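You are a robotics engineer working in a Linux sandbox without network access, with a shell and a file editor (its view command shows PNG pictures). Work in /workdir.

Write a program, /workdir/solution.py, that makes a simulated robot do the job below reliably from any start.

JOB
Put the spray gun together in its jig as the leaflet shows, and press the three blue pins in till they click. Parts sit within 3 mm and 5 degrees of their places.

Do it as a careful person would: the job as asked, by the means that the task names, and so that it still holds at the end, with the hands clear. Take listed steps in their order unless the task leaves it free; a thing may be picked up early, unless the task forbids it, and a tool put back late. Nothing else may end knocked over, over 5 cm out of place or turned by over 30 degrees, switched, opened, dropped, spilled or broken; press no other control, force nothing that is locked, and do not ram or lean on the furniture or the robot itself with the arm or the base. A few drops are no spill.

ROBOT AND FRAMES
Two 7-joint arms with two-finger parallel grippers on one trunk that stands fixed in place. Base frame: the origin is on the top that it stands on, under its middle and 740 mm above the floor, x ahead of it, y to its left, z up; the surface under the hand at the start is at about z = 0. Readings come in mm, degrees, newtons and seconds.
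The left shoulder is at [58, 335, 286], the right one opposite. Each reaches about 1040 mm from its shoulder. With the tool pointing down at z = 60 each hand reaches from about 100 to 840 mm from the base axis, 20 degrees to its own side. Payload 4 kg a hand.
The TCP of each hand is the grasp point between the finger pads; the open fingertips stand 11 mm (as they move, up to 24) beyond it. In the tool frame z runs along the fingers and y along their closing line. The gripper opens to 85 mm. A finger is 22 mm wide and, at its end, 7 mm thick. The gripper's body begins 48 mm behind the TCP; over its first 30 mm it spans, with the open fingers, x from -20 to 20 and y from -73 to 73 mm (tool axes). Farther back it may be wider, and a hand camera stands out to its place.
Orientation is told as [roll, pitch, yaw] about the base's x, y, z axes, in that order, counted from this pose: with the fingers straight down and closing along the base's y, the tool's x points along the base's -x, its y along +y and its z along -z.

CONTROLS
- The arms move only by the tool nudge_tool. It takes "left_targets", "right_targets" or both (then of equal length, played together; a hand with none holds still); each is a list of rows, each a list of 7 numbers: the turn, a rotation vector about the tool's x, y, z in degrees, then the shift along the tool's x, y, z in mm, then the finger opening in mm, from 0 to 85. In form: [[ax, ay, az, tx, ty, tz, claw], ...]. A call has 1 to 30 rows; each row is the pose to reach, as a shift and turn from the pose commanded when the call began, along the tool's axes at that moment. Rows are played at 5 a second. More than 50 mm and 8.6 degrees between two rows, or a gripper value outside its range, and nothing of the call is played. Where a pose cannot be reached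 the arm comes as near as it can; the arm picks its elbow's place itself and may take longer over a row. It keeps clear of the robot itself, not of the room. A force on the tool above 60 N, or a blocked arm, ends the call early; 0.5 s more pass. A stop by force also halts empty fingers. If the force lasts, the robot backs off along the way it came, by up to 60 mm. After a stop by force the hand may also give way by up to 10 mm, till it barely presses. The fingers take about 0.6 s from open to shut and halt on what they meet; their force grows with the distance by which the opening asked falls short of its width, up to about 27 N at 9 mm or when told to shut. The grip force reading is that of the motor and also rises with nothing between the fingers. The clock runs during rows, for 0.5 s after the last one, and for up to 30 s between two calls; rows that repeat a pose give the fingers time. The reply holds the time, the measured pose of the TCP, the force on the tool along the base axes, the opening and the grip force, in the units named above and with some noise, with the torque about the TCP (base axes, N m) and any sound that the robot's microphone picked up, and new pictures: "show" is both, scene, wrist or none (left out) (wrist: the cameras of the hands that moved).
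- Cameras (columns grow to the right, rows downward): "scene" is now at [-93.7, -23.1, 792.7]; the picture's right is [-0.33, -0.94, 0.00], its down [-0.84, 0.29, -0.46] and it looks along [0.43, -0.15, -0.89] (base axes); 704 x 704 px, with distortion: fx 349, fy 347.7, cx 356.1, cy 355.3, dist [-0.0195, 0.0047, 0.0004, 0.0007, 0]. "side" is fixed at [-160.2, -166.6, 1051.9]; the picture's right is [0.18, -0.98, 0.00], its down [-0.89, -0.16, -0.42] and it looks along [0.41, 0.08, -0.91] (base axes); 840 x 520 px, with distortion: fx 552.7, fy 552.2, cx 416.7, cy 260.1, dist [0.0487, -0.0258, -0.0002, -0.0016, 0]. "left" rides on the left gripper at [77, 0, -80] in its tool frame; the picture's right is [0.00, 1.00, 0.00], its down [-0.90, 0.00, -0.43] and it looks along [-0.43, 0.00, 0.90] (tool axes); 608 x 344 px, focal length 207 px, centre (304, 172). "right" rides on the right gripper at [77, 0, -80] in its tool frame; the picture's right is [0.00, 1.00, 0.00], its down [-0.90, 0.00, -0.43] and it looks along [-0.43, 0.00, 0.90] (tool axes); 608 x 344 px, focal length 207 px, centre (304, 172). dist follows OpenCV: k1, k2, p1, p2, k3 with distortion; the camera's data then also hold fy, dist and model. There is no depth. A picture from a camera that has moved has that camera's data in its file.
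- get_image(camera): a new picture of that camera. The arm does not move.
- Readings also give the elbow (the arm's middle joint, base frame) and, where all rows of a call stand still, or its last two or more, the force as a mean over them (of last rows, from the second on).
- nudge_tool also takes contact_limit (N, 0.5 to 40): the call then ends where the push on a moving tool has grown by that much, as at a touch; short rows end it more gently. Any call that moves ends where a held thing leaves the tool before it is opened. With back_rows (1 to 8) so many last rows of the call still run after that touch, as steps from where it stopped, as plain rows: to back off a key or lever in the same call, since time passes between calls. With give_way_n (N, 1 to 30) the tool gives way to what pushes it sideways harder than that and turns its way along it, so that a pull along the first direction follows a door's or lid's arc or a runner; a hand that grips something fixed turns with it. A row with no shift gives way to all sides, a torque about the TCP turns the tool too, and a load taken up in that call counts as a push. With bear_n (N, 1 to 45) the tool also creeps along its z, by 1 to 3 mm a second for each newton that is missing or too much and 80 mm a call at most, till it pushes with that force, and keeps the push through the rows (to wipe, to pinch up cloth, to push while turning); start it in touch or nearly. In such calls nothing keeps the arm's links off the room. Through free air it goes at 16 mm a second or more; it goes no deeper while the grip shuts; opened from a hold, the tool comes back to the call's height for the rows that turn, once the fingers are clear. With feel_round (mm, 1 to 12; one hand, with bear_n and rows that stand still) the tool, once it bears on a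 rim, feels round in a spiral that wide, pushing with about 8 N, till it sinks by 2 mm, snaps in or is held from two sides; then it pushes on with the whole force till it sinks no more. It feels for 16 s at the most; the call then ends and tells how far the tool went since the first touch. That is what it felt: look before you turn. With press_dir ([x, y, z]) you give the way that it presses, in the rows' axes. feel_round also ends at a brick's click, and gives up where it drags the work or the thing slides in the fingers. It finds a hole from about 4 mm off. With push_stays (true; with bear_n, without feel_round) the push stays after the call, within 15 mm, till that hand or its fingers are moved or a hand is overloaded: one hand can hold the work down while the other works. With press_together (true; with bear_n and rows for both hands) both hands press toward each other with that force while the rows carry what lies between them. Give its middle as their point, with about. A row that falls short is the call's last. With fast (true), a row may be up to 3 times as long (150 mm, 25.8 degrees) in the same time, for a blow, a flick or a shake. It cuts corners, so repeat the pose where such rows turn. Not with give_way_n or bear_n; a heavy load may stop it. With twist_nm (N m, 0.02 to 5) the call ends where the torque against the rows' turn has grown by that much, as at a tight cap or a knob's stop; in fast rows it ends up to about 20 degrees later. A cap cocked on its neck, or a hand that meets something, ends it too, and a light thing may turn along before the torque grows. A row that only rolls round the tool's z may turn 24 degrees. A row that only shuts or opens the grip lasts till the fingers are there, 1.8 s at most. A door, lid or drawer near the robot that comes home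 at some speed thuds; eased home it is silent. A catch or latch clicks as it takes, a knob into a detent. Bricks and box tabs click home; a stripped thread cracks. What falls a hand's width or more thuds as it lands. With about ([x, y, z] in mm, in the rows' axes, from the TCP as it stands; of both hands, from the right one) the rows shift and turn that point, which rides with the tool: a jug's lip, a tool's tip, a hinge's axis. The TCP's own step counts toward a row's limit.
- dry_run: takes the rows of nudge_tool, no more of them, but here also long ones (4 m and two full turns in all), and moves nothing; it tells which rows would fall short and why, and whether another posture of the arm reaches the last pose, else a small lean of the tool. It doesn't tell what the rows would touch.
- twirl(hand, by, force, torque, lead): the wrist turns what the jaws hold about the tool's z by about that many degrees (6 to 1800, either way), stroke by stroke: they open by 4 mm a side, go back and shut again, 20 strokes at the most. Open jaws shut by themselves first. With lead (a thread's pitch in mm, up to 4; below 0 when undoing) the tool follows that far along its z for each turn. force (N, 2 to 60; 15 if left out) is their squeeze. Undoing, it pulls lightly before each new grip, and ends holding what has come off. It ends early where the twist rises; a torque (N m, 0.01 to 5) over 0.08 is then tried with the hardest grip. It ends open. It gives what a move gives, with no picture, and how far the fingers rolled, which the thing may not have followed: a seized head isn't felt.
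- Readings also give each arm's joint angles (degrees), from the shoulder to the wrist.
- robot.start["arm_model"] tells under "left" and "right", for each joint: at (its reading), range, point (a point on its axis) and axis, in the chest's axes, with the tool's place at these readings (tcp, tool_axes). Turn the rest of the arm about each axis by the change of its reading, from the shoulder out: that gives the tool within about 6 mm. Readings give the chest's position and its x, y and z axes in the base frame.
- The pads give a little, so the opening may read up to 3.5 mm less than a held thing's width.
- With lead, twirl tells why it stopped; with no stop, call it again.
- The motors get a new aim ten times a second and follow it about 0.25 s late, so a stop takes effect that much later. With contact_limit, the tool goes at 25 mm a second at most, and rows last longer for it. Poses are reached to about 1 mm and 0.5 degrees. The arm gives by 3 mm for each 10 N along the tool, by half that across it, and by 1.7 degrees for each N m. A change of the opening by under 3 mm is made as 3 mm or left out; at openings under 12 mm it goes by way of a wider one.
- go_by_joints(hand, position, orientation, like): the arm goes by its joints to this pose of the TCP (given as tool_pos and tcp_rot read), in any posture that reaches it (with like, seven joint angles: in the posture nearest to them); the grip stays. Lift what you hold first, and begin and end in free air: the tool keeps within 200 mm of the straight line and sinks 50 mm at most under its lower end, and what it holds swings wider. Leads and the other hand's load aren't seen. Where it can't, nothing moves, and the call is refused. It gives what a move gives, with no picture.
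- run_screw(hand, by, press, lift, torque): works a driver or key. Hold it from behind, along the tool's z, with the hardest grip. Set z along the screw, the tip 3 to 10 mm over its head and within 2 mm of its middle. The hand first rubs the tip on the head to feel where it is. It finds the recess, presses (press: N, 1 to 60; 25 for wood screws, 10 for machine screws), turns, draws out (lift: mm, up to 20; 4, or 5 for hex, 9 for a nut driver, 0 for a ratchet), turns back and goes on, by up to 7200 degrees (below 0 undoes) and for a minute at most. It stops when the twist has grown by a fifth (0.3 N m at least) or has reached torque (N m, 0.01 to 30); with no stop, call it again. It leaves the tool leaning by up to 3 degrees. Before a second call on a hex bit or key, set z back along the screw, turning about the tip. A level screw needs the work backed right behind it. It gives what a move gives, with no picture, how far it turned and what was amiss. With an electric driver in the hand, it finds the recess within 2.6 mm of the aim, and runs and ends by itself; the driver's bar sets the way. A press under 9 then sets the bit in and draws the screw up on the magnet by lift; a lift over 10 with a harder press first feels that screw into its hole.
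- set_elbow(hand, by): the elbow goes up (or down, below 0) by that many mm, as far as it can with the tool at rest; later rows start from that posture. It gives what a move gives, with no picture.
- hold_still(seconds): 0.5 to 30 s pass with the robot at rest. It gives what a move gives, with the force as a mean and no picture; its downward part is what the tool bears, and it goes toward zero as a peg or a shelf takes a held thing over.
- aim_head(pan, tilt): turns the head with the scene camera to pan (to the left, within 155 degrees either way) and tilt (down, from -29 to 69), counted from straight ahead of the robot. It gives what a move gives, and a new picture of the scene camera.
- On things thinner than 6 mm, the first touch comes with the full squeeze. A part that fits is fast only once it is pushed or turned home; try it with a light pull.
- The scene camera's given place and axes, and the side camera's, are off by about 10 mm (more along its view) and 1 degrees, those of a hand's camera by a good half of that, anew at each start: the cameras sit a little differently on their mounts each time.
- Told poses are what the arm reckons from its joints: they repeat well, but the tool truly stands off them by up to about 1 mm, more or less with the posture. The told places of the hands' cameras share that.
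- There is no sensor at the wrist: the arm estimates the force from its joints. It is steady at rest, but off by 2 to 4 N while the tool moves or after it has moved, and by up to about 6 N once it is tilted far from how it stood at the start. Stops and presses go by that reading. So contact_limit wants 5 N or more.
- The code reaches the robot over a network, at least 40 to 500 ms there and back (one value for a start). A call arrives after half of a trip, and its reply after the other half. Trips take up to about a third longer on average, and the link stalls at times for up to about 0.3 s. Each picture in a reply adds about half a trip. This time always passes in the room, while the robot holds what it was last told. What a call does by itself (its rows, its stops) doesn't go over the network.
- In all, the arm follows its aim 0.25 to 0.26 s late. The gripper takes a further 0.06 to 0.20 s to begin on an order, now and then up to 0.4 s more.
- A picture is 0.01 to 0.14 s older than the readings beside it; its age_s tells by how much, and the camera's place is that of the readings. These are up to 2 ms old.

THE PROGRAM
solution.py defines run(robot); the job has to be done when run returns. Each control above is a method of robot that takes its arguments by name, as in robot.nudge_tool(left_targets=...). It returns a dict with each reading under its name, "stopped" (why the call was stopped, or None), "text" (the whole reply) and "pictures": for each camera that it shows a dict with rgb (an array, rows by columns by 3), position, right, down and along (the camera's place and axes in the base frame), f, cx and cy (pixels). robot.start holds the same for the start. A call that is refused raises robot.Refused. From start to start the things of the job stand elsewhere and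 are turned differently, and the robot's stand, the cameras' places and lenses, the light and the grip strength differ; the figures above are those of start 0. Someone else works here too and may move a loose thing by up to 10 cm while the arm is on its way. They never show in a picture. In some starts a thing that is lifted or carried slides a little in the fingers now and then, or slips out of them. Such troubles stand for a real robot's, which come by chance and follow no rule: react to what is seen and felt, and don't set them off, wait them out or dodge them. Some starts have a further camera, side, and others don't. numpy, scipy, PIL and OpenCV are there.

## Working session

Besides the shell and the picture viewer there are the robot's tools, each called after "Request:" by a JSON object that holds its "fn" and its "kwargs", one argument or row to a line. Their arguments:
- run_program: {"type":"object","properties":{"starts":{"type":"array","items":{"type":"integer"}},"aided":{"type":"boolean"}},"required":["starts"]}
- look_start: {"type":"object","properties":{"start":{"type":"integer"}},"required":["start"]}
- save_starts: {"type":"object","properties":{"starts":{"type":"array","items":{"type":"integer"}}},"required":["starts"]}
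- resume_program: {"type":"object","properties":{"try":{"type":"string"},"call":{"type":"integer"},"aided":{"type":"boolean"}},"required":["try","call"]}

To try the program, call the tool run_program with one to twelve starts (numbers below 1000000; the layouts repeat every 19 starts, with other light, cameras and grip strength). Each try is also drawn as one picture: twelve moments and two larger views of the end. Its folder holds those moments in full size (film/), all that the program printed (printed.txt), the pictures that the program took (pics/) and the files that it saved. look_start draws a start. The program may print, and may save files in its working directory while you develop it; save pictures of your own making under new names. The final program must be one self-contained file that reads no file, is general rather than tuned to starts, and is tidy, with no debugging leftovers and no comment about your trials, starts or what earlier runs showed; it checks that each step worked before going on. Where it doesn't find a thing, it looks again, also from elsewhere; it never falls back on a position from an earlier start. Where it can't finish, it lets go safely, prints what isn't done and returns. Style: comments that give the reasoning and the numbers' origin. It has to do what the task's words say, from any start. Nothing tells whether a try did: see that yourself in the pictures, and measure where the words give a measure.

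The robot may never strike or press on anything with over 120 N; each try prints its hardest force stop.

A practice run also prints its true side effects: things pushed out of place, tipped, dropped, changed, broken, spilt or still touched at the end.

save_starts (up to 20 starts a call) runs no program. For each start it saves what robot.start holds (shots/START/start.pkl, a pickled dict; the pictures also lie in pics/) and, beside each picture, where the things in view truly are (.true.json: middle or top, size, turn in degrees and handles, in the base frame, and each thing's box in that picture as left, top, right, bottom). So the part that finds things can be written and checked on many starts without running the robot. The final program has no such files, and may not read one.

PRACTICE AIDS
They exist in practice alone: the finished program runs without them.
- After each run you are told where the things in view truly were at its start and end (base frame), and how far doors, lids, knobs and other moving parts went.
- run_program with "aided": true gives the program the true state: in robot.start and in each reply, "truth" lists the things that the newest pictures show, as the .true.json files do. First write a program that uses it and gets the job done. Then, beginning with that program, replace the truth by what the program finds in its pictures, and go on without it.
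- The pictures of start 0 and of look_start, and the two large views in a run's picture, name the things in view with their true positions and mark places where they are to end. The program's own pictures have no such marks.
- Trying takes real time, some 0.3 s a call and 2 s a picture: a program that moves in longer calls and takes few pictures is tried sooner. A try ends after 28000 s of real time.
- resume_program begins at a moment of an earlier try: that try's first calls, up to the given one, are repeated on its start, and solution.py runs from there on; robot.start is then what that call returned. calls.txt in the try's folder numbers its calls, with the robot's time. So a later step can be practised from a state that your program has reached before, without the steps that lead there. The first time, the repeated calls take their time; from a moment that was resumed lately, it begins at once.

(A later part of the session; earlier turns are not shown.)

```bash
cd /workdir; ls; ls src dev; wc -l src/*.py; cat src/a_head.py src/g_grips.py
```

```text
dev
pics
runs
shots
solution.py
src
start0
tmp
dev:
base0.py
build.py
bundle.py
cal0.py
ed.py
env.py
fit2.py
fitparts.py
geo.py
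hooks.py
kin0.py
lg.py
replay.py
shapes0.py
show.py
t_cal.py
t_cover.py
t_inhand.py
t_m.py
t_map.py
t_opt.py
t_pin.py
t_pock.py
t_rect.py
t_rect2.py
t_ref.py
t_search.py
t_seat.py
t_seat2.py
t_shell.py
t_shell2.py
t_sp2.py
t_spr.py
t_stub.py
t_turns.py
t_up.py
t_v3.py
t_v4.py
t_valve.py
t_valve2.py
t_way.py
t_way2.py
undef.py
vw.py
x1.py
x2.py
x3.py

src:
a_head.py
b_vision.py
c_parts.py
d_body.py
e_room.py
f_arm.py
g_grips.py
h_station.py
i_find.py
j_job.py
   73 src/a_head.py
  255 src/b_vision.py
  100 src/c_parts.py
  123 src/d_body.py
  123 src/e_room.py
  239 src/f_arm.py
  162 src/g_grips.py
  217 src/h_station.py
  189 src/i_find.py
  457 src/j_job.py
 1938 total
import collections
import contextlib
import dataclasses
import functools
import itertools

import cv2
import numpy as np
from scipy import ndimage
from scipy.spatial.distance import cdist
from scipy.spatial.transform import Rotation

# ----------------------------------------------------------------------------
# Frames.  A pose is a 4 x 4 matrix; lengths are mm and angles degrees.
# ----------------------------------------------------------------------------

UP = np.array([0.0, 0.0, 1.0])
DOWN = np.diag([-1.0, 1.0, -1.0, 1.0])  # the tool at roll, pitch, yaw = 0


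def frame(shift=(0, 0, 0), turn=(0, 0, 0)):
    """The pose with this shift and this rotation vector."""
    pose = np.eye(4)
    pose[:3, :3] = cv2.Rodrigues(np.radians(np.array(turn, float)))[0]
    pose[:3, 3] = shift
    return pose


def flat(x, y, yaw=0.0, z=0.0):
    """A level pose."""
    return frame((x, y, z), (0, 0, yaw))


def inverse(pose):
    back = np.eye(4)
    back[:3, :3] = pose[:3, :3].T
    back[:3, 3] = -pose[:3, :3].T @ pose[:3, 3]
    return back


def carry(pose, points):
    """Points of the pose's frame, in the outer frame."""
    return np.asarray(points, float) @ pose[:3, :3].T + pose[:3, 3]


def shifted(pose, by):
    """The pose moved along the outer frame's axes."""
    return frame(by) @ pose


def about(point, shift, turn):
    """The motion that turns about the point and then shifts."""
    return frame(np.add(point, shift), turn) @ frame(np.negative(point))


def turn_of(pose):
    return Rotation.from_matrix(pose[:3, :3]).as_rotvec(degrees=True)


def yaw_of(pose):
    return float(np.degrees(np.arctan2(pose[1, 0], pose[0, 0])))


def apart(a, b):
    """The distance and the angle between two poses."""
    step = inverse(a) @ b
    return float(np.linalg.norm(step[:3, 3])), float(np.linalg.norm(turn_of(step)))


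def unit(v):
    return v / np.maximum(np.linalg.norm(v, axis=-1, keepdims=True), 1e-9)




# ----------------------------------------------------------------------------
# How each part is held, and where it goes.
# ----------------------------------------------------------------------------


@dataclasses.dataclass(eq=False)
class Grip:
    pose: np.ndarray  # the tool's, in the part's frame
    width: float  # of the part between the pads
    opening: float  # with which the fingers come down
    cost: float
    rest: int = 0  # in which of its rests the part is put down from this grip

    def tool(self, pose):
        """Where the tool goes for a part at this pose: with both fingertips equally high."""
        tool = pose @ self.pose
        turn = -np.degrees(np.arcsin(tool[2, 1])) * unit(np.cross(tool[:3, 1], UP))
        return about(carry(tool, tip_beyond(self.width) * UP), 0, turn) @ tool

    def suits(self, pose):
        """Whether the hand then comes from above, and closes about level."""
        _, closing, along = (pose @ self.pose)[2, :3]
        return abs(closing) < 0.35 and along < -0.3


@dataclasses.dataclass(eq=False)
class Part:
    name: str
    shape: Shape
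    edges: list  # the shapes that are fitted to pictures
    rests: list  # the poses in which it lies on the level z = 0, the usual one first
    grips: list  # these leave the fingers room in the shell
    ferry: list  # with these the part can only be moved to another spot on the bench
    places: list  # in the jig's frame; more than one where the part is round
    engage: float  # how far above its place it first meets something
    play: float  # how far it may be off to the side and still go down
    drop: float = 0.0  # how far above its place it is let go
    passing: list = ()  # grips of the toppled part, from which the other hand takes it over

    def stands(self, pose):
        """Whether it is a round part, whose axis is x, on its end."""
        return len(self.places) > 1 and abs(pose[2, 0]) > 0.7

    def lying_at(self, spot, rest=0):
        return shifted(self.rests[rest], (spot - carry(self.rests[rest], self.shape.middle)) * [1, 1, 0])


def pinches(x, y, headings, low, width, leans=(0,), cost=0.0, room=7):
    """Grips with the fingertips' middle at (x, y) and their lowest corner at z = low.

    The camera is toward the heading; the fingers come down with room mm to spare each side.
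    """
    back = frame((0, 0, -tip_beyond(width)))
    return [Grip(tool_pose((x, y, low + 11 * abs(np.sin(np.radians(lean)))), heading, lean) @ back,
                 width, width + 2 * room, cost + abs(lean) / 8)
            for heading in headings for lean in leans]


def nips(x, headings, low, width, leans, room=7):
    """Leaning grips of a round thing that lies along x, with the pads' lower corners alone.

    The stretch of its axis that these corners cover has its middle at x.
    """
    grips = []
    for heading, lean in itertools.product(headings, leans):
        angle = np.radians(abs(lean))
        ahead = (11 * np.cos(angle) + low / np.tan(2 * angle)) * np.sign(lean) * np.cos(np.radians(heading))
        grips += pinches(x + ahead, 0, [heading], low, width, [lean], room=room)
    return grips


def lying(height):
    return flat(0, 0, 0, height)


def on_end(height):
    """With x upward."""
    return frame((0, 0, height), (0, -90, 0))


def toppled(shape, heading=None):
    """On the side that faces this heading, with its top toward -x; or else upside down."""
    pose = (frame(turn=(180, 0, 0)) if heading is None
            else frame(turn=(0, -90, 0)) @ flat(0, 0, 180 - heading))
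    return shifted(pose, -carry(pose, shape.corners)[:, 2].min() * UP)


def regrasped(grips, pose, rest=0):
    """Grips that were laid out round the part at this pose, in the part's own frame."""
    return [dataclasses.replace(grip, pose=inverse(pose) @ grip.pose, rest=rest) for grip in grips]


def tumbling(rest):
    """Grips across the ends of the catch on this side, for a quarter turn about the pads.

    Taken by its top it can be stood up; taken by its bottom, brought down from its back.
    The ends are round, with their axes 4 mm up, and the catch is 19 mm thick.
    """
    across = carry(CATCH_RESTS[rest], CATCH.corners)[:, 1]
    pose, width = shifted(CATCH_RESTS[rest], (0, -(across.min() + across.max()) / 2, -4.2)), np.ptp(across)
    return (regrasped(nips(-14.5, [0], -3, width, [60]) + nips(-14.5, [180], -3, width, [-30]), pose)
            + regrasped(nips(-4.5, [180], -3, width, [60]), pose, rest))


def offering(rest):
    """Grips at either end of the toppled trigger, with the camera turned away from its middle."""
    pose, grips = TRIGGER_RESTS[rest], []
    width = 12 if abs(pose[2, 2]) > 0.5 else 19
    for place, outward in (((-0.3, -100, 9.5), -1), ((-2.2, -21, 9.5), 1)):
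        heading = yaw_of(pose @ flat(0, 0, 90 * outward))
        grips += pinches(*carry(pose, place)[:2], [heading], 3, width, (0, 20, -20))
    return regrasped(grips, pose, rest)


WIDE = (0, 15, -15, 30, -30)
# A part that has fallen may lie on any side of its hull.
CATCH_RESTS = [lying(0)] + [toppled(CATCH, heading) for heading in (15.7, 155.5, 259.5, None)]
TRIGGER_RESTS = [lying(0)] + [toppled(TRIGGER, heading) for heading in (0.1, 182.3, None)]
CATCH_PART = Part(
    "safety catch", CATCH, [CATCH], CATCH_RESTS,
    pinches(-3.55, 20.2, [-80], 10.5, 9, (0, 10, -10), room=5),
    pinches(-3.7, 21, [-80, 100], 5, 9, WIDE, room=5) + pinches(-2.1, 11.7, [10, 190], 4, 38, WIDE, 2, room=5)
    + tumbling(1) + tumbling(2) + tumbling(3),
    [flat(*CATCH_POST, 0, FLOOR)], engage=TOP - FLOOR, play=0.7)
TRIGGER_PART = Part(
    "trigger", TRIGGER, [TRIGGER], TRIGGER_RESTS,
    pinches(-3.2, -30, [84], 4, 12, (0, 15, -15), room=6)
    + pinches(-3.5, -50, [92.3], 4, 12, (0, 15, -15), 2, room=6),
    [grip for x, y, heading, width in ((0, 4, 90, 17), (-2.7, -25, 84, 12), (-3.5, -52, 92.3, 12),
                                       (-2.6, -70, 92.3, 12), (0.9, -105, 97.4, 12))
     for grip in pinches(x, y, [heading, heading + 180], 4, width, WIDE, abs(y + 52) / 20, room=5)],
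    [flat(*TRIGGER_POST, 0, FLOOR)], engage=TOP - FLOOR, play=0.7,
    passing=offering(1) + offering(2) + offering(3))
SPRING_PART = Part(
    "spring", SPRING, [SPRING], [lying(5.5), on_end(12.5)],
    pinches(0, 0, [0, 180], -2.3, 11, room=4),
    pinches(0, 0, [0, 180], -2.3, 11, room=4) + nips(0, [0, 180], -2.8, 11, WIDE[1:], room=4)
    + pinches(0, 0, [90, 270], -3, 25, WIDE, 6, room=5)
    + nips(7.5, [0], -3.5, 11, [-30]),  # the last one lays it down if it stands on end
    [flat(-19.8, 55, yaw, RIM) for yaw in (0, 180)], engage=15, play=0.9, drop=0.8)
VALVE_PART = Part(
    "valve", VALVE, [BRASS], [lying(9.5)],
    pinches(5.1, -44.5, [99.8], -3, 12, room=4),
    pinches(5.1, -44.5, [99.8, -80.2], -7, 12, WIDE),
    [flat(39, 67.3, 0, RIM)], engage=12, play=0.7, drop=0.5)
COVER_PART = Part(
    "cover", COVER, [COVER, LABEL], [lying(0)],
    pinches(53.6, 7.5, [101.8], 2.5, 44.2, (0, 12, -12), room=6),
    pinches(53.6, 7.5, [101.8, -78.2], 2, 44.2, WIDE) + pinches(-5, 59.3, [0, 180], 2, 62, WIDE, 1),
    [flat(0, 0, 0, RIM)], engage=TOP - RIM, play=0.7)
# A pin is taken by its head from behind, so that a quarter turn about the pads stands it up
# with its shaft free.  It is let go with its tip 10 mm under the cover's top.
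PIN_PARTS = [Part(
    f"pin {number}", PIN, [PIN], [lying(5.75), on_end(0)],
    [dataclasses.replace(grip, cost=cost) for grip, cost in zip(nips(2, [0], -4.5, 11.5, (60, 52)), (0, 2))],
    pinches(4.5, 0, [0, 180], -4, 11.5) + nips(4.5, [0, 180], -4.5, 11.5, WIDE[1:])
    + pinches(13.4, 0, [90, 270], -4, 26.8, (0, 15, -15), 4, room=5) + nips(24, [0], -4.5, 4.8, [-30]),
    [flat(*hole, yaw, TOP + 26.8 - 10) @ frame(turn=(0, 90, 0)) for yaw in range(0, 360, 20)],
    engage=10, play=1.3) for number, hole in enumerate(PIN_HOLES, 1)]
PARTS = [CATCH_PART, TRIGGER_PART, SPRING_PART, VALVE_PART, COVER_PART] + PIN_PARTS
```

```bash
cd /workdir; cat src/j_job.py
```

```text
# ----------------------------------------------------------------------------
# The job.
# ----------------------------------------------------------------------------

TOUCH = 8  # N; the force reading itself strays by up to 4 N on the move
CARRY = TOP + 14  # the height of a load's underside on its way
HOME = TOP + 4.4  # the top of a pin's head once it has clicked
TRIES = 10  # for each part
# Where a part that doesn't go down is tried next, in steps of twice its play: along the
# pads, where it can slide unseen, and across them.
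PROBES = [(0, 0), (1, 0), (-1, 0), (0, 1), (0, -1), (2, 0), (-2, 0)]

# A way to take a part that lies at pose; with no place, it only gets to a better spot.
Way = collections.namedtuple("Way", "cost arm grip place pose")


def hover(tool):
    """The pose from which the hand looks before it grips: 45 mm up, and back if it leans."""
    return shifted(tool, 27 * UP - 18 * tool[:3, 2])


class Job:
    def __init__(self, station):
        self.station, self.finder = station, Finder(station)
        self.arm = station.arms[0]
        self.grip = None  # the one in use
        self.last = {}  # part: where it was last known to be
        self.setbacks = collections.Counter()  # (arm, grip): how often it has failed

    # Choosing.

    def take_over(self, arm):
        self.arm = arm
        self.station.use(arm)

    def rooms(self):
        return {arm: self.station.room(arm) for arm in self.station.arms}

    def grip_cost(self, arm, pose, grip, room, above=0):
        """How bad it is to grip, or to let go of, a part at this pose."""
        if not grip.suits(pose):
            return np.inf
        tool = grip.tool(pose)
        cost = arm.cost(tool, room, hand_points(round(grip.opening)), above)
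        if cost < np.inf:
            cost += 0.8 * arm.cost(hover(tool), room, hand_points(85), above)
        return cost + 3 * self.setbacks[arm, grip]

    def ways_in(self, part, rooms):
        """Each arm and grip with which the part can be put in, with the best place for it."""
        ways = []
        for arm, grip in itertools.product(rooms, part.grips):
            costs = [self.grip_cost(arm, self.station.jig @ place, grip, rooms[arm], TOP + 9)
                     for place in part.places]
            if min(costs) < np.inf:
                ways.append(Way(min(costs) + grip.cost, arm, grip, part.places[np.argmin(costs)], None))
        if not ways:
            raise Mishap(f"no arm reaches the place of the {part.name}")
        return ways

    def options(self, part, pose, above=0):
        """The ways to pick the part up, the best first; what is below above isn't minded."""
        rooms = self.rooms()
        if self.station.jig_distance(carry(pose, part.shape.middle)) < 10:
            above = max(above, TOP + 9)  # the map knows the jig only as a block
        ways = self.ways_in(part, rooms) + [Way(14 + grip.cost, arm, grip, None, None)
                                            for arm in rooms for grip in (*part.ferry, *part.passing)]
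        # What stands on end can be taken from any side.
        poses = [pose @ frame(turn=(turn, 0, 0)) for turn in range(0, 360, 30 if part.stands(pose) else 360)]
        change = {arm: 3 * (arm is not self.arm) + 2 * (arm.mount is None) for arm in rooms}
        return sorted((way._replace(pose=pose, cost=way.cost + change[way.arm] + self.grip_cost(
            way.arm, pose, way.grip, rooms[way.arm], above)) for way in ways for pose in poses),
            key=lambda way: way.cost)

    def stage(self, part):
        """A free spot on the bench where the load can be put for an easy pick."""
        station, rooms, carrier, grip = self.station, self.rooms(), self.arm, self.grip
        pose = carrier.pose @ carrier.load[1]
        ways = self.ways_in(part, rooms) if grip.rest == 0 else [
            Way(0, carrier, other, None, None) for other in (*part.ferry, *part.passing)
            if other.rest == 0 or other in part.passing]
        free = distance_to(~station.bench.bare | (rooms[carrier].close > 0))
        spots = GRID[::20, ::20][free[::20, ::20] > 25]
        goal = (carry(pose, part.shape.middle) + station.jig[:3, 3]) / 2
        appeal = np.minimum(free[cells(spots)], 90) / 8 - np.linalg.norm(spots - goal, axis=1) / 40
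        best, count = (np.inf, None), 0
        for spot, yaw in itertools.product(spots[np.argsort(-appeal)], range(0, 360, 30)):
            target = flat(*spot[:2], yaw) @ part.lying_at(0, grip.rest)
            if free[cells(carry(target, part.shape.corners))].min() < 20:
                continue
            count += 1
            if count > 500 or (count > 100 and best[0] < 6):
                break
            cost = self.grip_cost(carrier, target, grip, rooms[carrier]) + apart(pose, target)[1] / 200
            if cost < best[0]:
                cost += min(way.cost + 3 * (way.arm is not carrier)
                            + self.grip_cost(way.arm, target, way.grip, rooms[way.arm]) for way in ways)
                if cost < best[0]:
                    best = cost, target
        if best[1] is None:
            raise Mishap(f"there is no free spot for the {part.name}")
        return best[1]

    # Looking and taking.

    def look_at(self, shape, pose, first):
        """A picture from above that the shape fills well; by the arm first, if that can."""
        station, spot, distance = self.station, carry(pose, shape.middle), 150 + shape.size / 2
        for arm in sorted(station.arms, key=lambda arm: arm is not first):
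            if station.lookout(arm, spot, distance, station.room(arm, LOOSE))[1] is not None:
                self.take_over(arm)
                return station.look(arm, spot, distance)
        raise Mishap("no hand can get to look there")

    def find(self, part):
        """The part's pose, from a close look."""
        station, tried = self.station, []
        for guess in self.finder.guesses(part, self.last.get(part)):
            spot = carry(guess, part.shape.middle)
            if any(np.linalg.norm((spot - other)[:2]) < 50 for other in tried):
                continue
            tried.append(spot)
            way = self.options(part, guess, 120)[0]
            try:
                view = self.look_at(part.shape, guess, way.arm if way.cost < np.inf else self.arm)
            except Mishap:
                continue
            pose = self.finder.spot(part, view, spot, 140)
            if pose is not None:
                self.last[part] = pose
                return pose
            station.take_in(view, radius=1.2 * view.eye[2])
        raise Mishap(f"the {part.name} isn't to be seen")

    def sight(self, part, pose):
        """The part's pose from just above it; a pin that is to go in is also seen from the side."""
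        arm, station, views = self.arm, self.station, []
        stops = [hover(self.grip.tool(pose))]
        if part.shape is PIN and self.grip in part.grips:
            room = station.room(arm, LOOSE)
            sides = [shifted(stops[0] @ frame((0, way, 0)), rise * UP)
                     for way in (100, -100) for rise in (10, 50)]
            costs = [arm.cost(side, room, hand_points(85)) for side in sides]
            if min(costs) < 12:
                stops.insert(0, sides[np.argmin(costs)])
        for stop in stops:
            arm.travel(stop)
            if arm.opening < 85:
                arm.set_fingers(85)
            views.append(station.view(arm))
        seen, share = locate(part, views, pose)
        if share < SURE or np.linalg.norm(carry(seen - pose, part.shape.middle)) > 5:
            raise Mishap(f"the {part.name} isn't where it was")
        return seen

    def grasp(self, part, arm, grip, pose):
        """Shut the fingers on the part, which is at this pose."""
        arm.set_fingers(0)
        if not max(grip.width - 4, 2) < arm.gap < grip.width + 2:  # the pads give by up to 3.5 mm
            raise Mishap(f"the fingers didn't close on the {part.name}")
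        # The closing fingers centre the part, and turn it till it lies along the pads.
        tips = frame(tip_beyond(grip.width) * UP)
        miss = inverse(arm.pose @ tips) @ pose @ grip.pose @ tips
        miss = frame(miss[:3, 3] * [1, 0, 1], turn_of(miss) * [0, 1, 0])
        arm.load = part.shape, tips @ miss @ inverse(grip.pose @ tips)

    def pick(self, part, pose):
        """Look again from just above, grip the part and lift it."""
        arm, grip = self.arm, self.grip
        pose = self.last[part] = self.sight(part, pose)
        tool = grip.tool(pose)
        stopped = arm.nudge((hover(tool), 85, 10), (hover(tool), grip.opening, 1),
                            (shifted(tool, 22 * UP), grip.opening, 5), (tool, grip.opening, 3),
                            contact_limit=TOUCH)
        if stopped and 2 < apart(arm.pose, tool)[0] < 8:  # the hand backs off from a graze on the bench
            stopped = arm.nudge((shifted(tool, UP), grip.opening, 1.5), contact_limit=TOUCH)
        if stopped and apart(arm.pose, tool)[0] > 2.5:
            raise Mishap(f"the fingers met something on their way to the {part.name}")
        self.grasp(part, arm, grip, pose)
        self.finder.forget(part, pose)
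        self.lift(part)

    def lift(self, part):
        arm = self.arm
        rise = CARRY - carry(arm.pose, arm.skin())[:, 2].min()
        arm.nudge((shifted(arm.aim, 6 * UP), 0, 3), (shifted(arm.aim, max(rise, 7) * UP), 0, 12))
        self.check_hold(part)

    def holds(self):
        return self.arm.load is not None and self.arm.gap > 2

    def check_hold(self, part):
        if not self.holds():
            raise Mishap(f"the {part.name} slipped out of the fingers")

    def see_load(self, part, view):
        """Measure how the part sits in the fingers.

        It can slide and turn only along the pads, and the valve can roll on its pipe.
        """
        arm = self.arm
        tool, held, pinch = arm.pose, arm.load[1], (tip_beyond(arm.gap) - 4) * UP
        sigma = (0.4, 0.1, 0.5, 2, 1.2, 0.3) if part is VALVE_PART else (1, 0.1, 0.7, 0.3, 3, 0.5)
        pose, share = fit_part(part, view, lambda x: tool @ about(pinch, x[:3], x[3:]) @ held, sigma)
        if share > SURE:
            arm.load = part.shape, inverse(tool) @ pose

    def hand_over(self, part, taker):
        """Stand the toppled trigger up: it is rolled half way, and the other hand takes it on."""
        station, giver = self.station, self.arm
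        rooms = {arm: station.room(arm, LOOSE) for arm in station.arms}
        rooms[taker].balls = rooms[taker].balls[:len(STAND)]  # the giver will be elsewhere
        # The grips have to be 65 mm apart, with the cameras outward.
        ahead = (self.grip.pose[1, 3] < -60) * 2 - 1
        grips = [grip for grip in part.ferry if (grip.pose[1, 3] - self.grip.pose[1, 3]) * ahead > 65
                 and grip.pose[1, 0] * ahead > 0.9]

        def best_grip(pose, room):
            costs = [grip.cost + sum(taker.cost(pose @ grip.pose @ frame(-back * UP), room, hand_points(30))
                                     for back in (0, 60)) for grip in grips]
            return min(costs), grips[np.argmin(costs)]

        offers = []
        for spot, yaw, roll in itertools.product(box(range(250, 600, 100), (-120, 0, 120), (85, 130)),
                                                 range(0, 360, 45), (45, -45, 90, -90)):
            pose = frame(spot, yaw * UP) @ frame(turn=(0, roll, 0)) @ frame(-part.shape.middle)
            if max((pose @ inverse(giver.load[1]))[2, 2], -pose[2, 2]) < 0.1:  # no tool points up
                offers.append((giver.cost(pose @ inverse(giver.load[1]), rooms[giver], giver.skin())
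                               + spot[2] / 25 + 5 * (station.jig_distance(spot) < 60), pose))
        offers = sorted(offers, key=lambda offer: offer[0])[:60]
        _, pose = min(offers, key=lambda offer: offer[0] + best_grip(offer[1], rooms[taker])[0])
        giver.travel(pose @ inverse(giver.load[1]))
        self.see_load(part, station.view(giver))
        station.parked.discard(taker)
        pose = giver.pose @ giver.load[1]
        cost, grip = best_grip(pose, station.room(taker, LOOSE))
        if cost == np.inf:
            raise Mishap(f"the other hand can't get at the {part.name}")
        tool, back = pose @ grip.pose, frame(-60 * UP)
        taker.set_fingers(30)
        taker.travel(tool @ back)
        try:
            if taker.nudge((tool, 30, 4), contact_limit=TOUCH):
                raise Mishap(f"the other hand met something on its way to the {part.name}")
            self.grasp(part, taker, grip, pose)
            self.arm, self.grip = taker, grip
        finally:
            # Whichever hand is left over lets go and backs away.
            idle = giver if self.arm is taker else taker
            idle.set_fingers(35)
            idle.load = None
            idle.glide(idle.aim @ back, stride=12)
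        self.take_over(taker)

    # Putting.

    def bring(self, pose, rise):
        """Carry the load to at least rise mm over this pose."""
        arm = self.arm
        tool = pose @ inverse(arm.load[1])
        arm.travel(shifted(tool, max(CARRY - carry(tool, arm.skin())[:, 2].min(), rise) * UP))

    def lower(self, part, pose, engage):
        """Lower the load to this pose, slowly where it engages; tells how far short it stopped."""
        arm = self.arm
        end = pose @ inverse(arm.load[1])
        arm.nudge(*[(shifted(end, rise * UP), 0, stride) for rise, stride in
                    ((engage + 3, 6), (max(engage - 6, 2), 1.5), (1.5, 3), (-0.3, 1))], contact_limit=TOUCH)
        self.check_hold(part)
        return arm.pose[2, 3] - end[2, 3]

    def let_go(self):
        """Open the fingers a little, leave upward and open them fully."""
        arm = self.arm
        arm.set_fingers(arm.gap + 6)
        arm.load = None
        arm.nudge((shifted(arm.aim, 26 * UP), arm.opening, 8), (hover(arm.aim), arm.opening, 12),
                  (hover(arm.aim), 85, 1))

    def set_down(self, part):
        """Put the load on a good spot of the bench, and tell its pose there."""
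        target = self.stage(part)
        self.bring(target, 11)
        self.check_hold(part)
        self.lower(part, shifted(target, 0.5 * UP), 3)
        self.last[part] = target
        self.let_go()
        return target

    def insert(self, part, place):
        """Put the load into its place, aiming by a picture that shows both."""
        arm, station = self.arm, self.station
        self.bring(station.jig @ place, part.engage + 8)
        for along, across in PROBES:
            self.check_hold(part)
            view = station.view(arm)
            if part is not SPRING_PART:  # that lies in the fingers' shadow
                self.see_load(part, view)
            station.see_jig(view, view.mask(part.shape, arm.pose @ arm.load[1], 5))
            closing = unit(arm.pose[:3, 1] * [1, 1, 0])
            aside = 2 * part.play * (along * np.cross(closing, UP) + across * closing)
            # Whatever can stop a part is 4.5 mm high or more.
            if self.lower(part, shifted(station.jig @ place, aside + part.drop * UP), part.engage) < 2.8:
                self.last[part] = station.jig @ place
                return self.let_go()
            self.lift(part)
        raise Mishap(f"the {part.name} doesn't go down to its place")

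    def press(self, part):
        """Push a pin that stands in its hole home, with the shut fingertips."""
        station, options = self.station, []
        hole, tips = (station.jig @ part.places[0])[:2, 3], frame(-tip_beyond(0) * UP)
        for (arm, room), yaw, lean in itertools.product(self.rooms().items(), range(0, 360, 30), (0, 15, -15)):
            # Leaning tips rest on the rim of the head's top, 4.35 mm from its middle.
            home = tool_pose((*hole, HOME + 4.35 * abs(np.tan(np.radians(lean)))), yaw, lean) @ tips
            cost = sum(arm.cost(shifted(home, rise * UP), room, hand_points(0), TOP + 9) for rise in (-5, 40))
            options.append((cost + abs(lean) / 4 + 6 * (arm is not self.arm) + 3 * self.setbacks[arm, None]
                            + apart(home, arm.pose)[1] / 100, arm, home))
        _, arm, home = min(options, key=lambda option: option[0])
        self.take_over(arm)
        arm.travel(shifted(home, 40 * UP))
        arm.glide(shifted(home, 21 * UP), 0)
        for push in (22, 40):  # N; the arm gives by 0.3 mm for each
            arm.nudge((shifted(home, -(0.3 * push + 2) * UP), 0, 1.5), contact_limit=push)
            # A pin that hasn't clicked stands 7 mm higher; with none, the tips are on the cover.
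            level = abs(arm.pose[2, 3] - home[2, 3]) < 2.2
            if level and station.reply["heard"]:
                break
        arm.nudge((shifted(home, 36 * UP), 0, 8), (shifted(home, 36 * UP), 85, 1))
        if not level:
            raise Mishap(f"{part.name} doesn't click in")

    # Checking.

    def sits(self, part, view):
        """Whether the picture shows the part well inside the 3 mm and 5 degrees allowed.

        For a pin it is enough that it stands in its hole.
        """
        station = self.station
        station.see_jig(view, view.mask(part.shape, station.jig @ part.places[0], 4))
        place = station.jig @ part.places[0]
        if part.shape is PIN:
            seen, share = fit_blob(view, STUB, place, margin=25)
            return share > 0.55 and apart(seen, place)[0] < 7
        if part is SPRING_PART:  # its glints stray by 3 mm, but its pocket holds it to half that
            trigger = view.mask(TRIGGER, station.jig @ TRIGGER_PART.places[0], 1)
            seen, share = fit_blob(view, SPRING, place, trigger)
            return share > SURE and apart(seen, place)[0] < 4.5 and apart(seen, place)[1] < 10
        seen, share = fit_near(part, view, place, ASKEW if part.shape.size > 150 else LEVEL)
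        # A height shows less surely than a place, but what rides on a rib is 4.5 mm up.
        shift = carry(seen - place, [(0, 0, 0), part.shape.middle]) * [1, 1, 0.7]
        return share > SURE and np.linalg.norm(shift, axis=1).max() < 2.4 and apart(seen, place)[1] < 4

    def seems_in(self, part):
        """The same, from a picture taken for the purpose."""
        return self.sits(part, self.look_at(part.shape, self.station.jig @ part.places[0], self.arm))

    def review(self):
        """See that the inner parts still sit right, before the cover hides them."""
        station = self.station
        view = self.look_at(SHELL, station.jig, self.arm)
        for part in list(station.fitted):
            if not (self.sits(part, view) or self.seems_in(part)):
                del station.fitted[part]
                raise Mishap(f"the {part.name} has shifted")

    # The steps.

    def fetch(self, part):
        """Take the part and put it in; it is first moved if it lies badly for that."""
        station, pose = self.station, self.find(part)
        for _ in range(4):
            cost, arm, self.grip, place, pose = self.options(part, pose)[0]
            if cost == np.inf:
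                raise Mishap(f"no hand can take the {part.name} as it lies")
            other = next(other for other in station.arms if other is not arm)
            if self.grip in part.passing and other.mount is None:
                self.take_over(other)
            self.take_over(arm)
            self.pick(part, pose)
            if place is not None:
                return self.insert(part, place)
            if self.grip in part.passing:
                self.hand_over(part, other)
            target = self.set_down(part)
            pose = self.finder.spot(part, station.view(self.arm), carry(target, part.shape.middle), 60)
            if pose is None:
                raise Mishap(f"the {part.name} isn't where it was put down")
            self.last[part] = pose
        raise Mishap(f"the {part.name} can't be brought into a good grip")

    def step(self, part):
        """One try at the leaflet's step for this part."""
        station = self.station
        if station.plate is None:
            station.survey()
            self.take_over(min(station.arms, key=lambda arm: np.linalg.norm(
                arm.chain.shoulder - station.jig[:3, 3])))
            next(self.finder.sightings(SPRING_PART, station.overviews), None)  # puts its block on the map
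        # After a mishap over the jig, the part may be in its place all the same.
        over_jig = part in self.last and station.jig_distance(carry(self.last[part], part.shape.middle)) < 0
        if not (over_jig and self.seems_in(part)):
            if part is COVER_PART and not over_jig:
                self.review()
            self.fetch(part)
            self.grip = None
            if not self.sits(part, station.view(self.arm)):
                raise Mishap(f"the {part.name} doesn't seem to sit right")
        place = part.places[0]
        if part.shape is PIN:
            self.press(part)
            place = shifted(place, (HOME - place[2, 3]) * UP)
        station.fitted[part] = place

    def recover(self, part):
        """Bring the hand into free air, empty, and note where the part may be."""
        arm = self.arm
        self.setbacks[arm, self.grip] += 1
        if self.holds():
            with contextlib.suppress(Mishap):
                self.set_down(part)
        self.grip = None
        if arm.load:  # a move ends where its load falls, so that lies about under the hand
            held = arm.pose @ arm.load[1]
            self.last[part] = part.lying_at(carry(held, part.shape.middle))
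            if self.holds():  # with no better spot, it is lowered onto what is under it
                height = carry(held, part.shape.corners)[:, 2].min()
                arm.nudge((shifted(arm.aim, -height * UP), 0, max(2, height / 25)), contact_limit=TOUCH)
        if arm.load or arm.opening < 85:
            self.let_go()

    def assemble(self):
        """Take the steps in the leaflet's order, each till it works; gives the parts left over."""
        failures = collections.Counter()
        while True:
            left = [part for part in PARTS if part not in self.station.fitted]
            if not left or failures[left[0]] == TRIES:
                return left
            try:
                self.step(left[0])
            except Mishap as why:
                print(f"Setback: {why}.")
                failures[left[0]] += 1
                with contextlib.suppress(Mishap):
                    self.recover(left[0])


def run(robot):
    job = Job(Station(robot))
    left = job.assemble()
    if job.station.jig is not None:
        with contextlib.suppress(Mishap):
            job.station.park(job.arm)
    print("Not done: " + ", ".join(part.name for part in left) if left else "The spray gun is put together.")
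```

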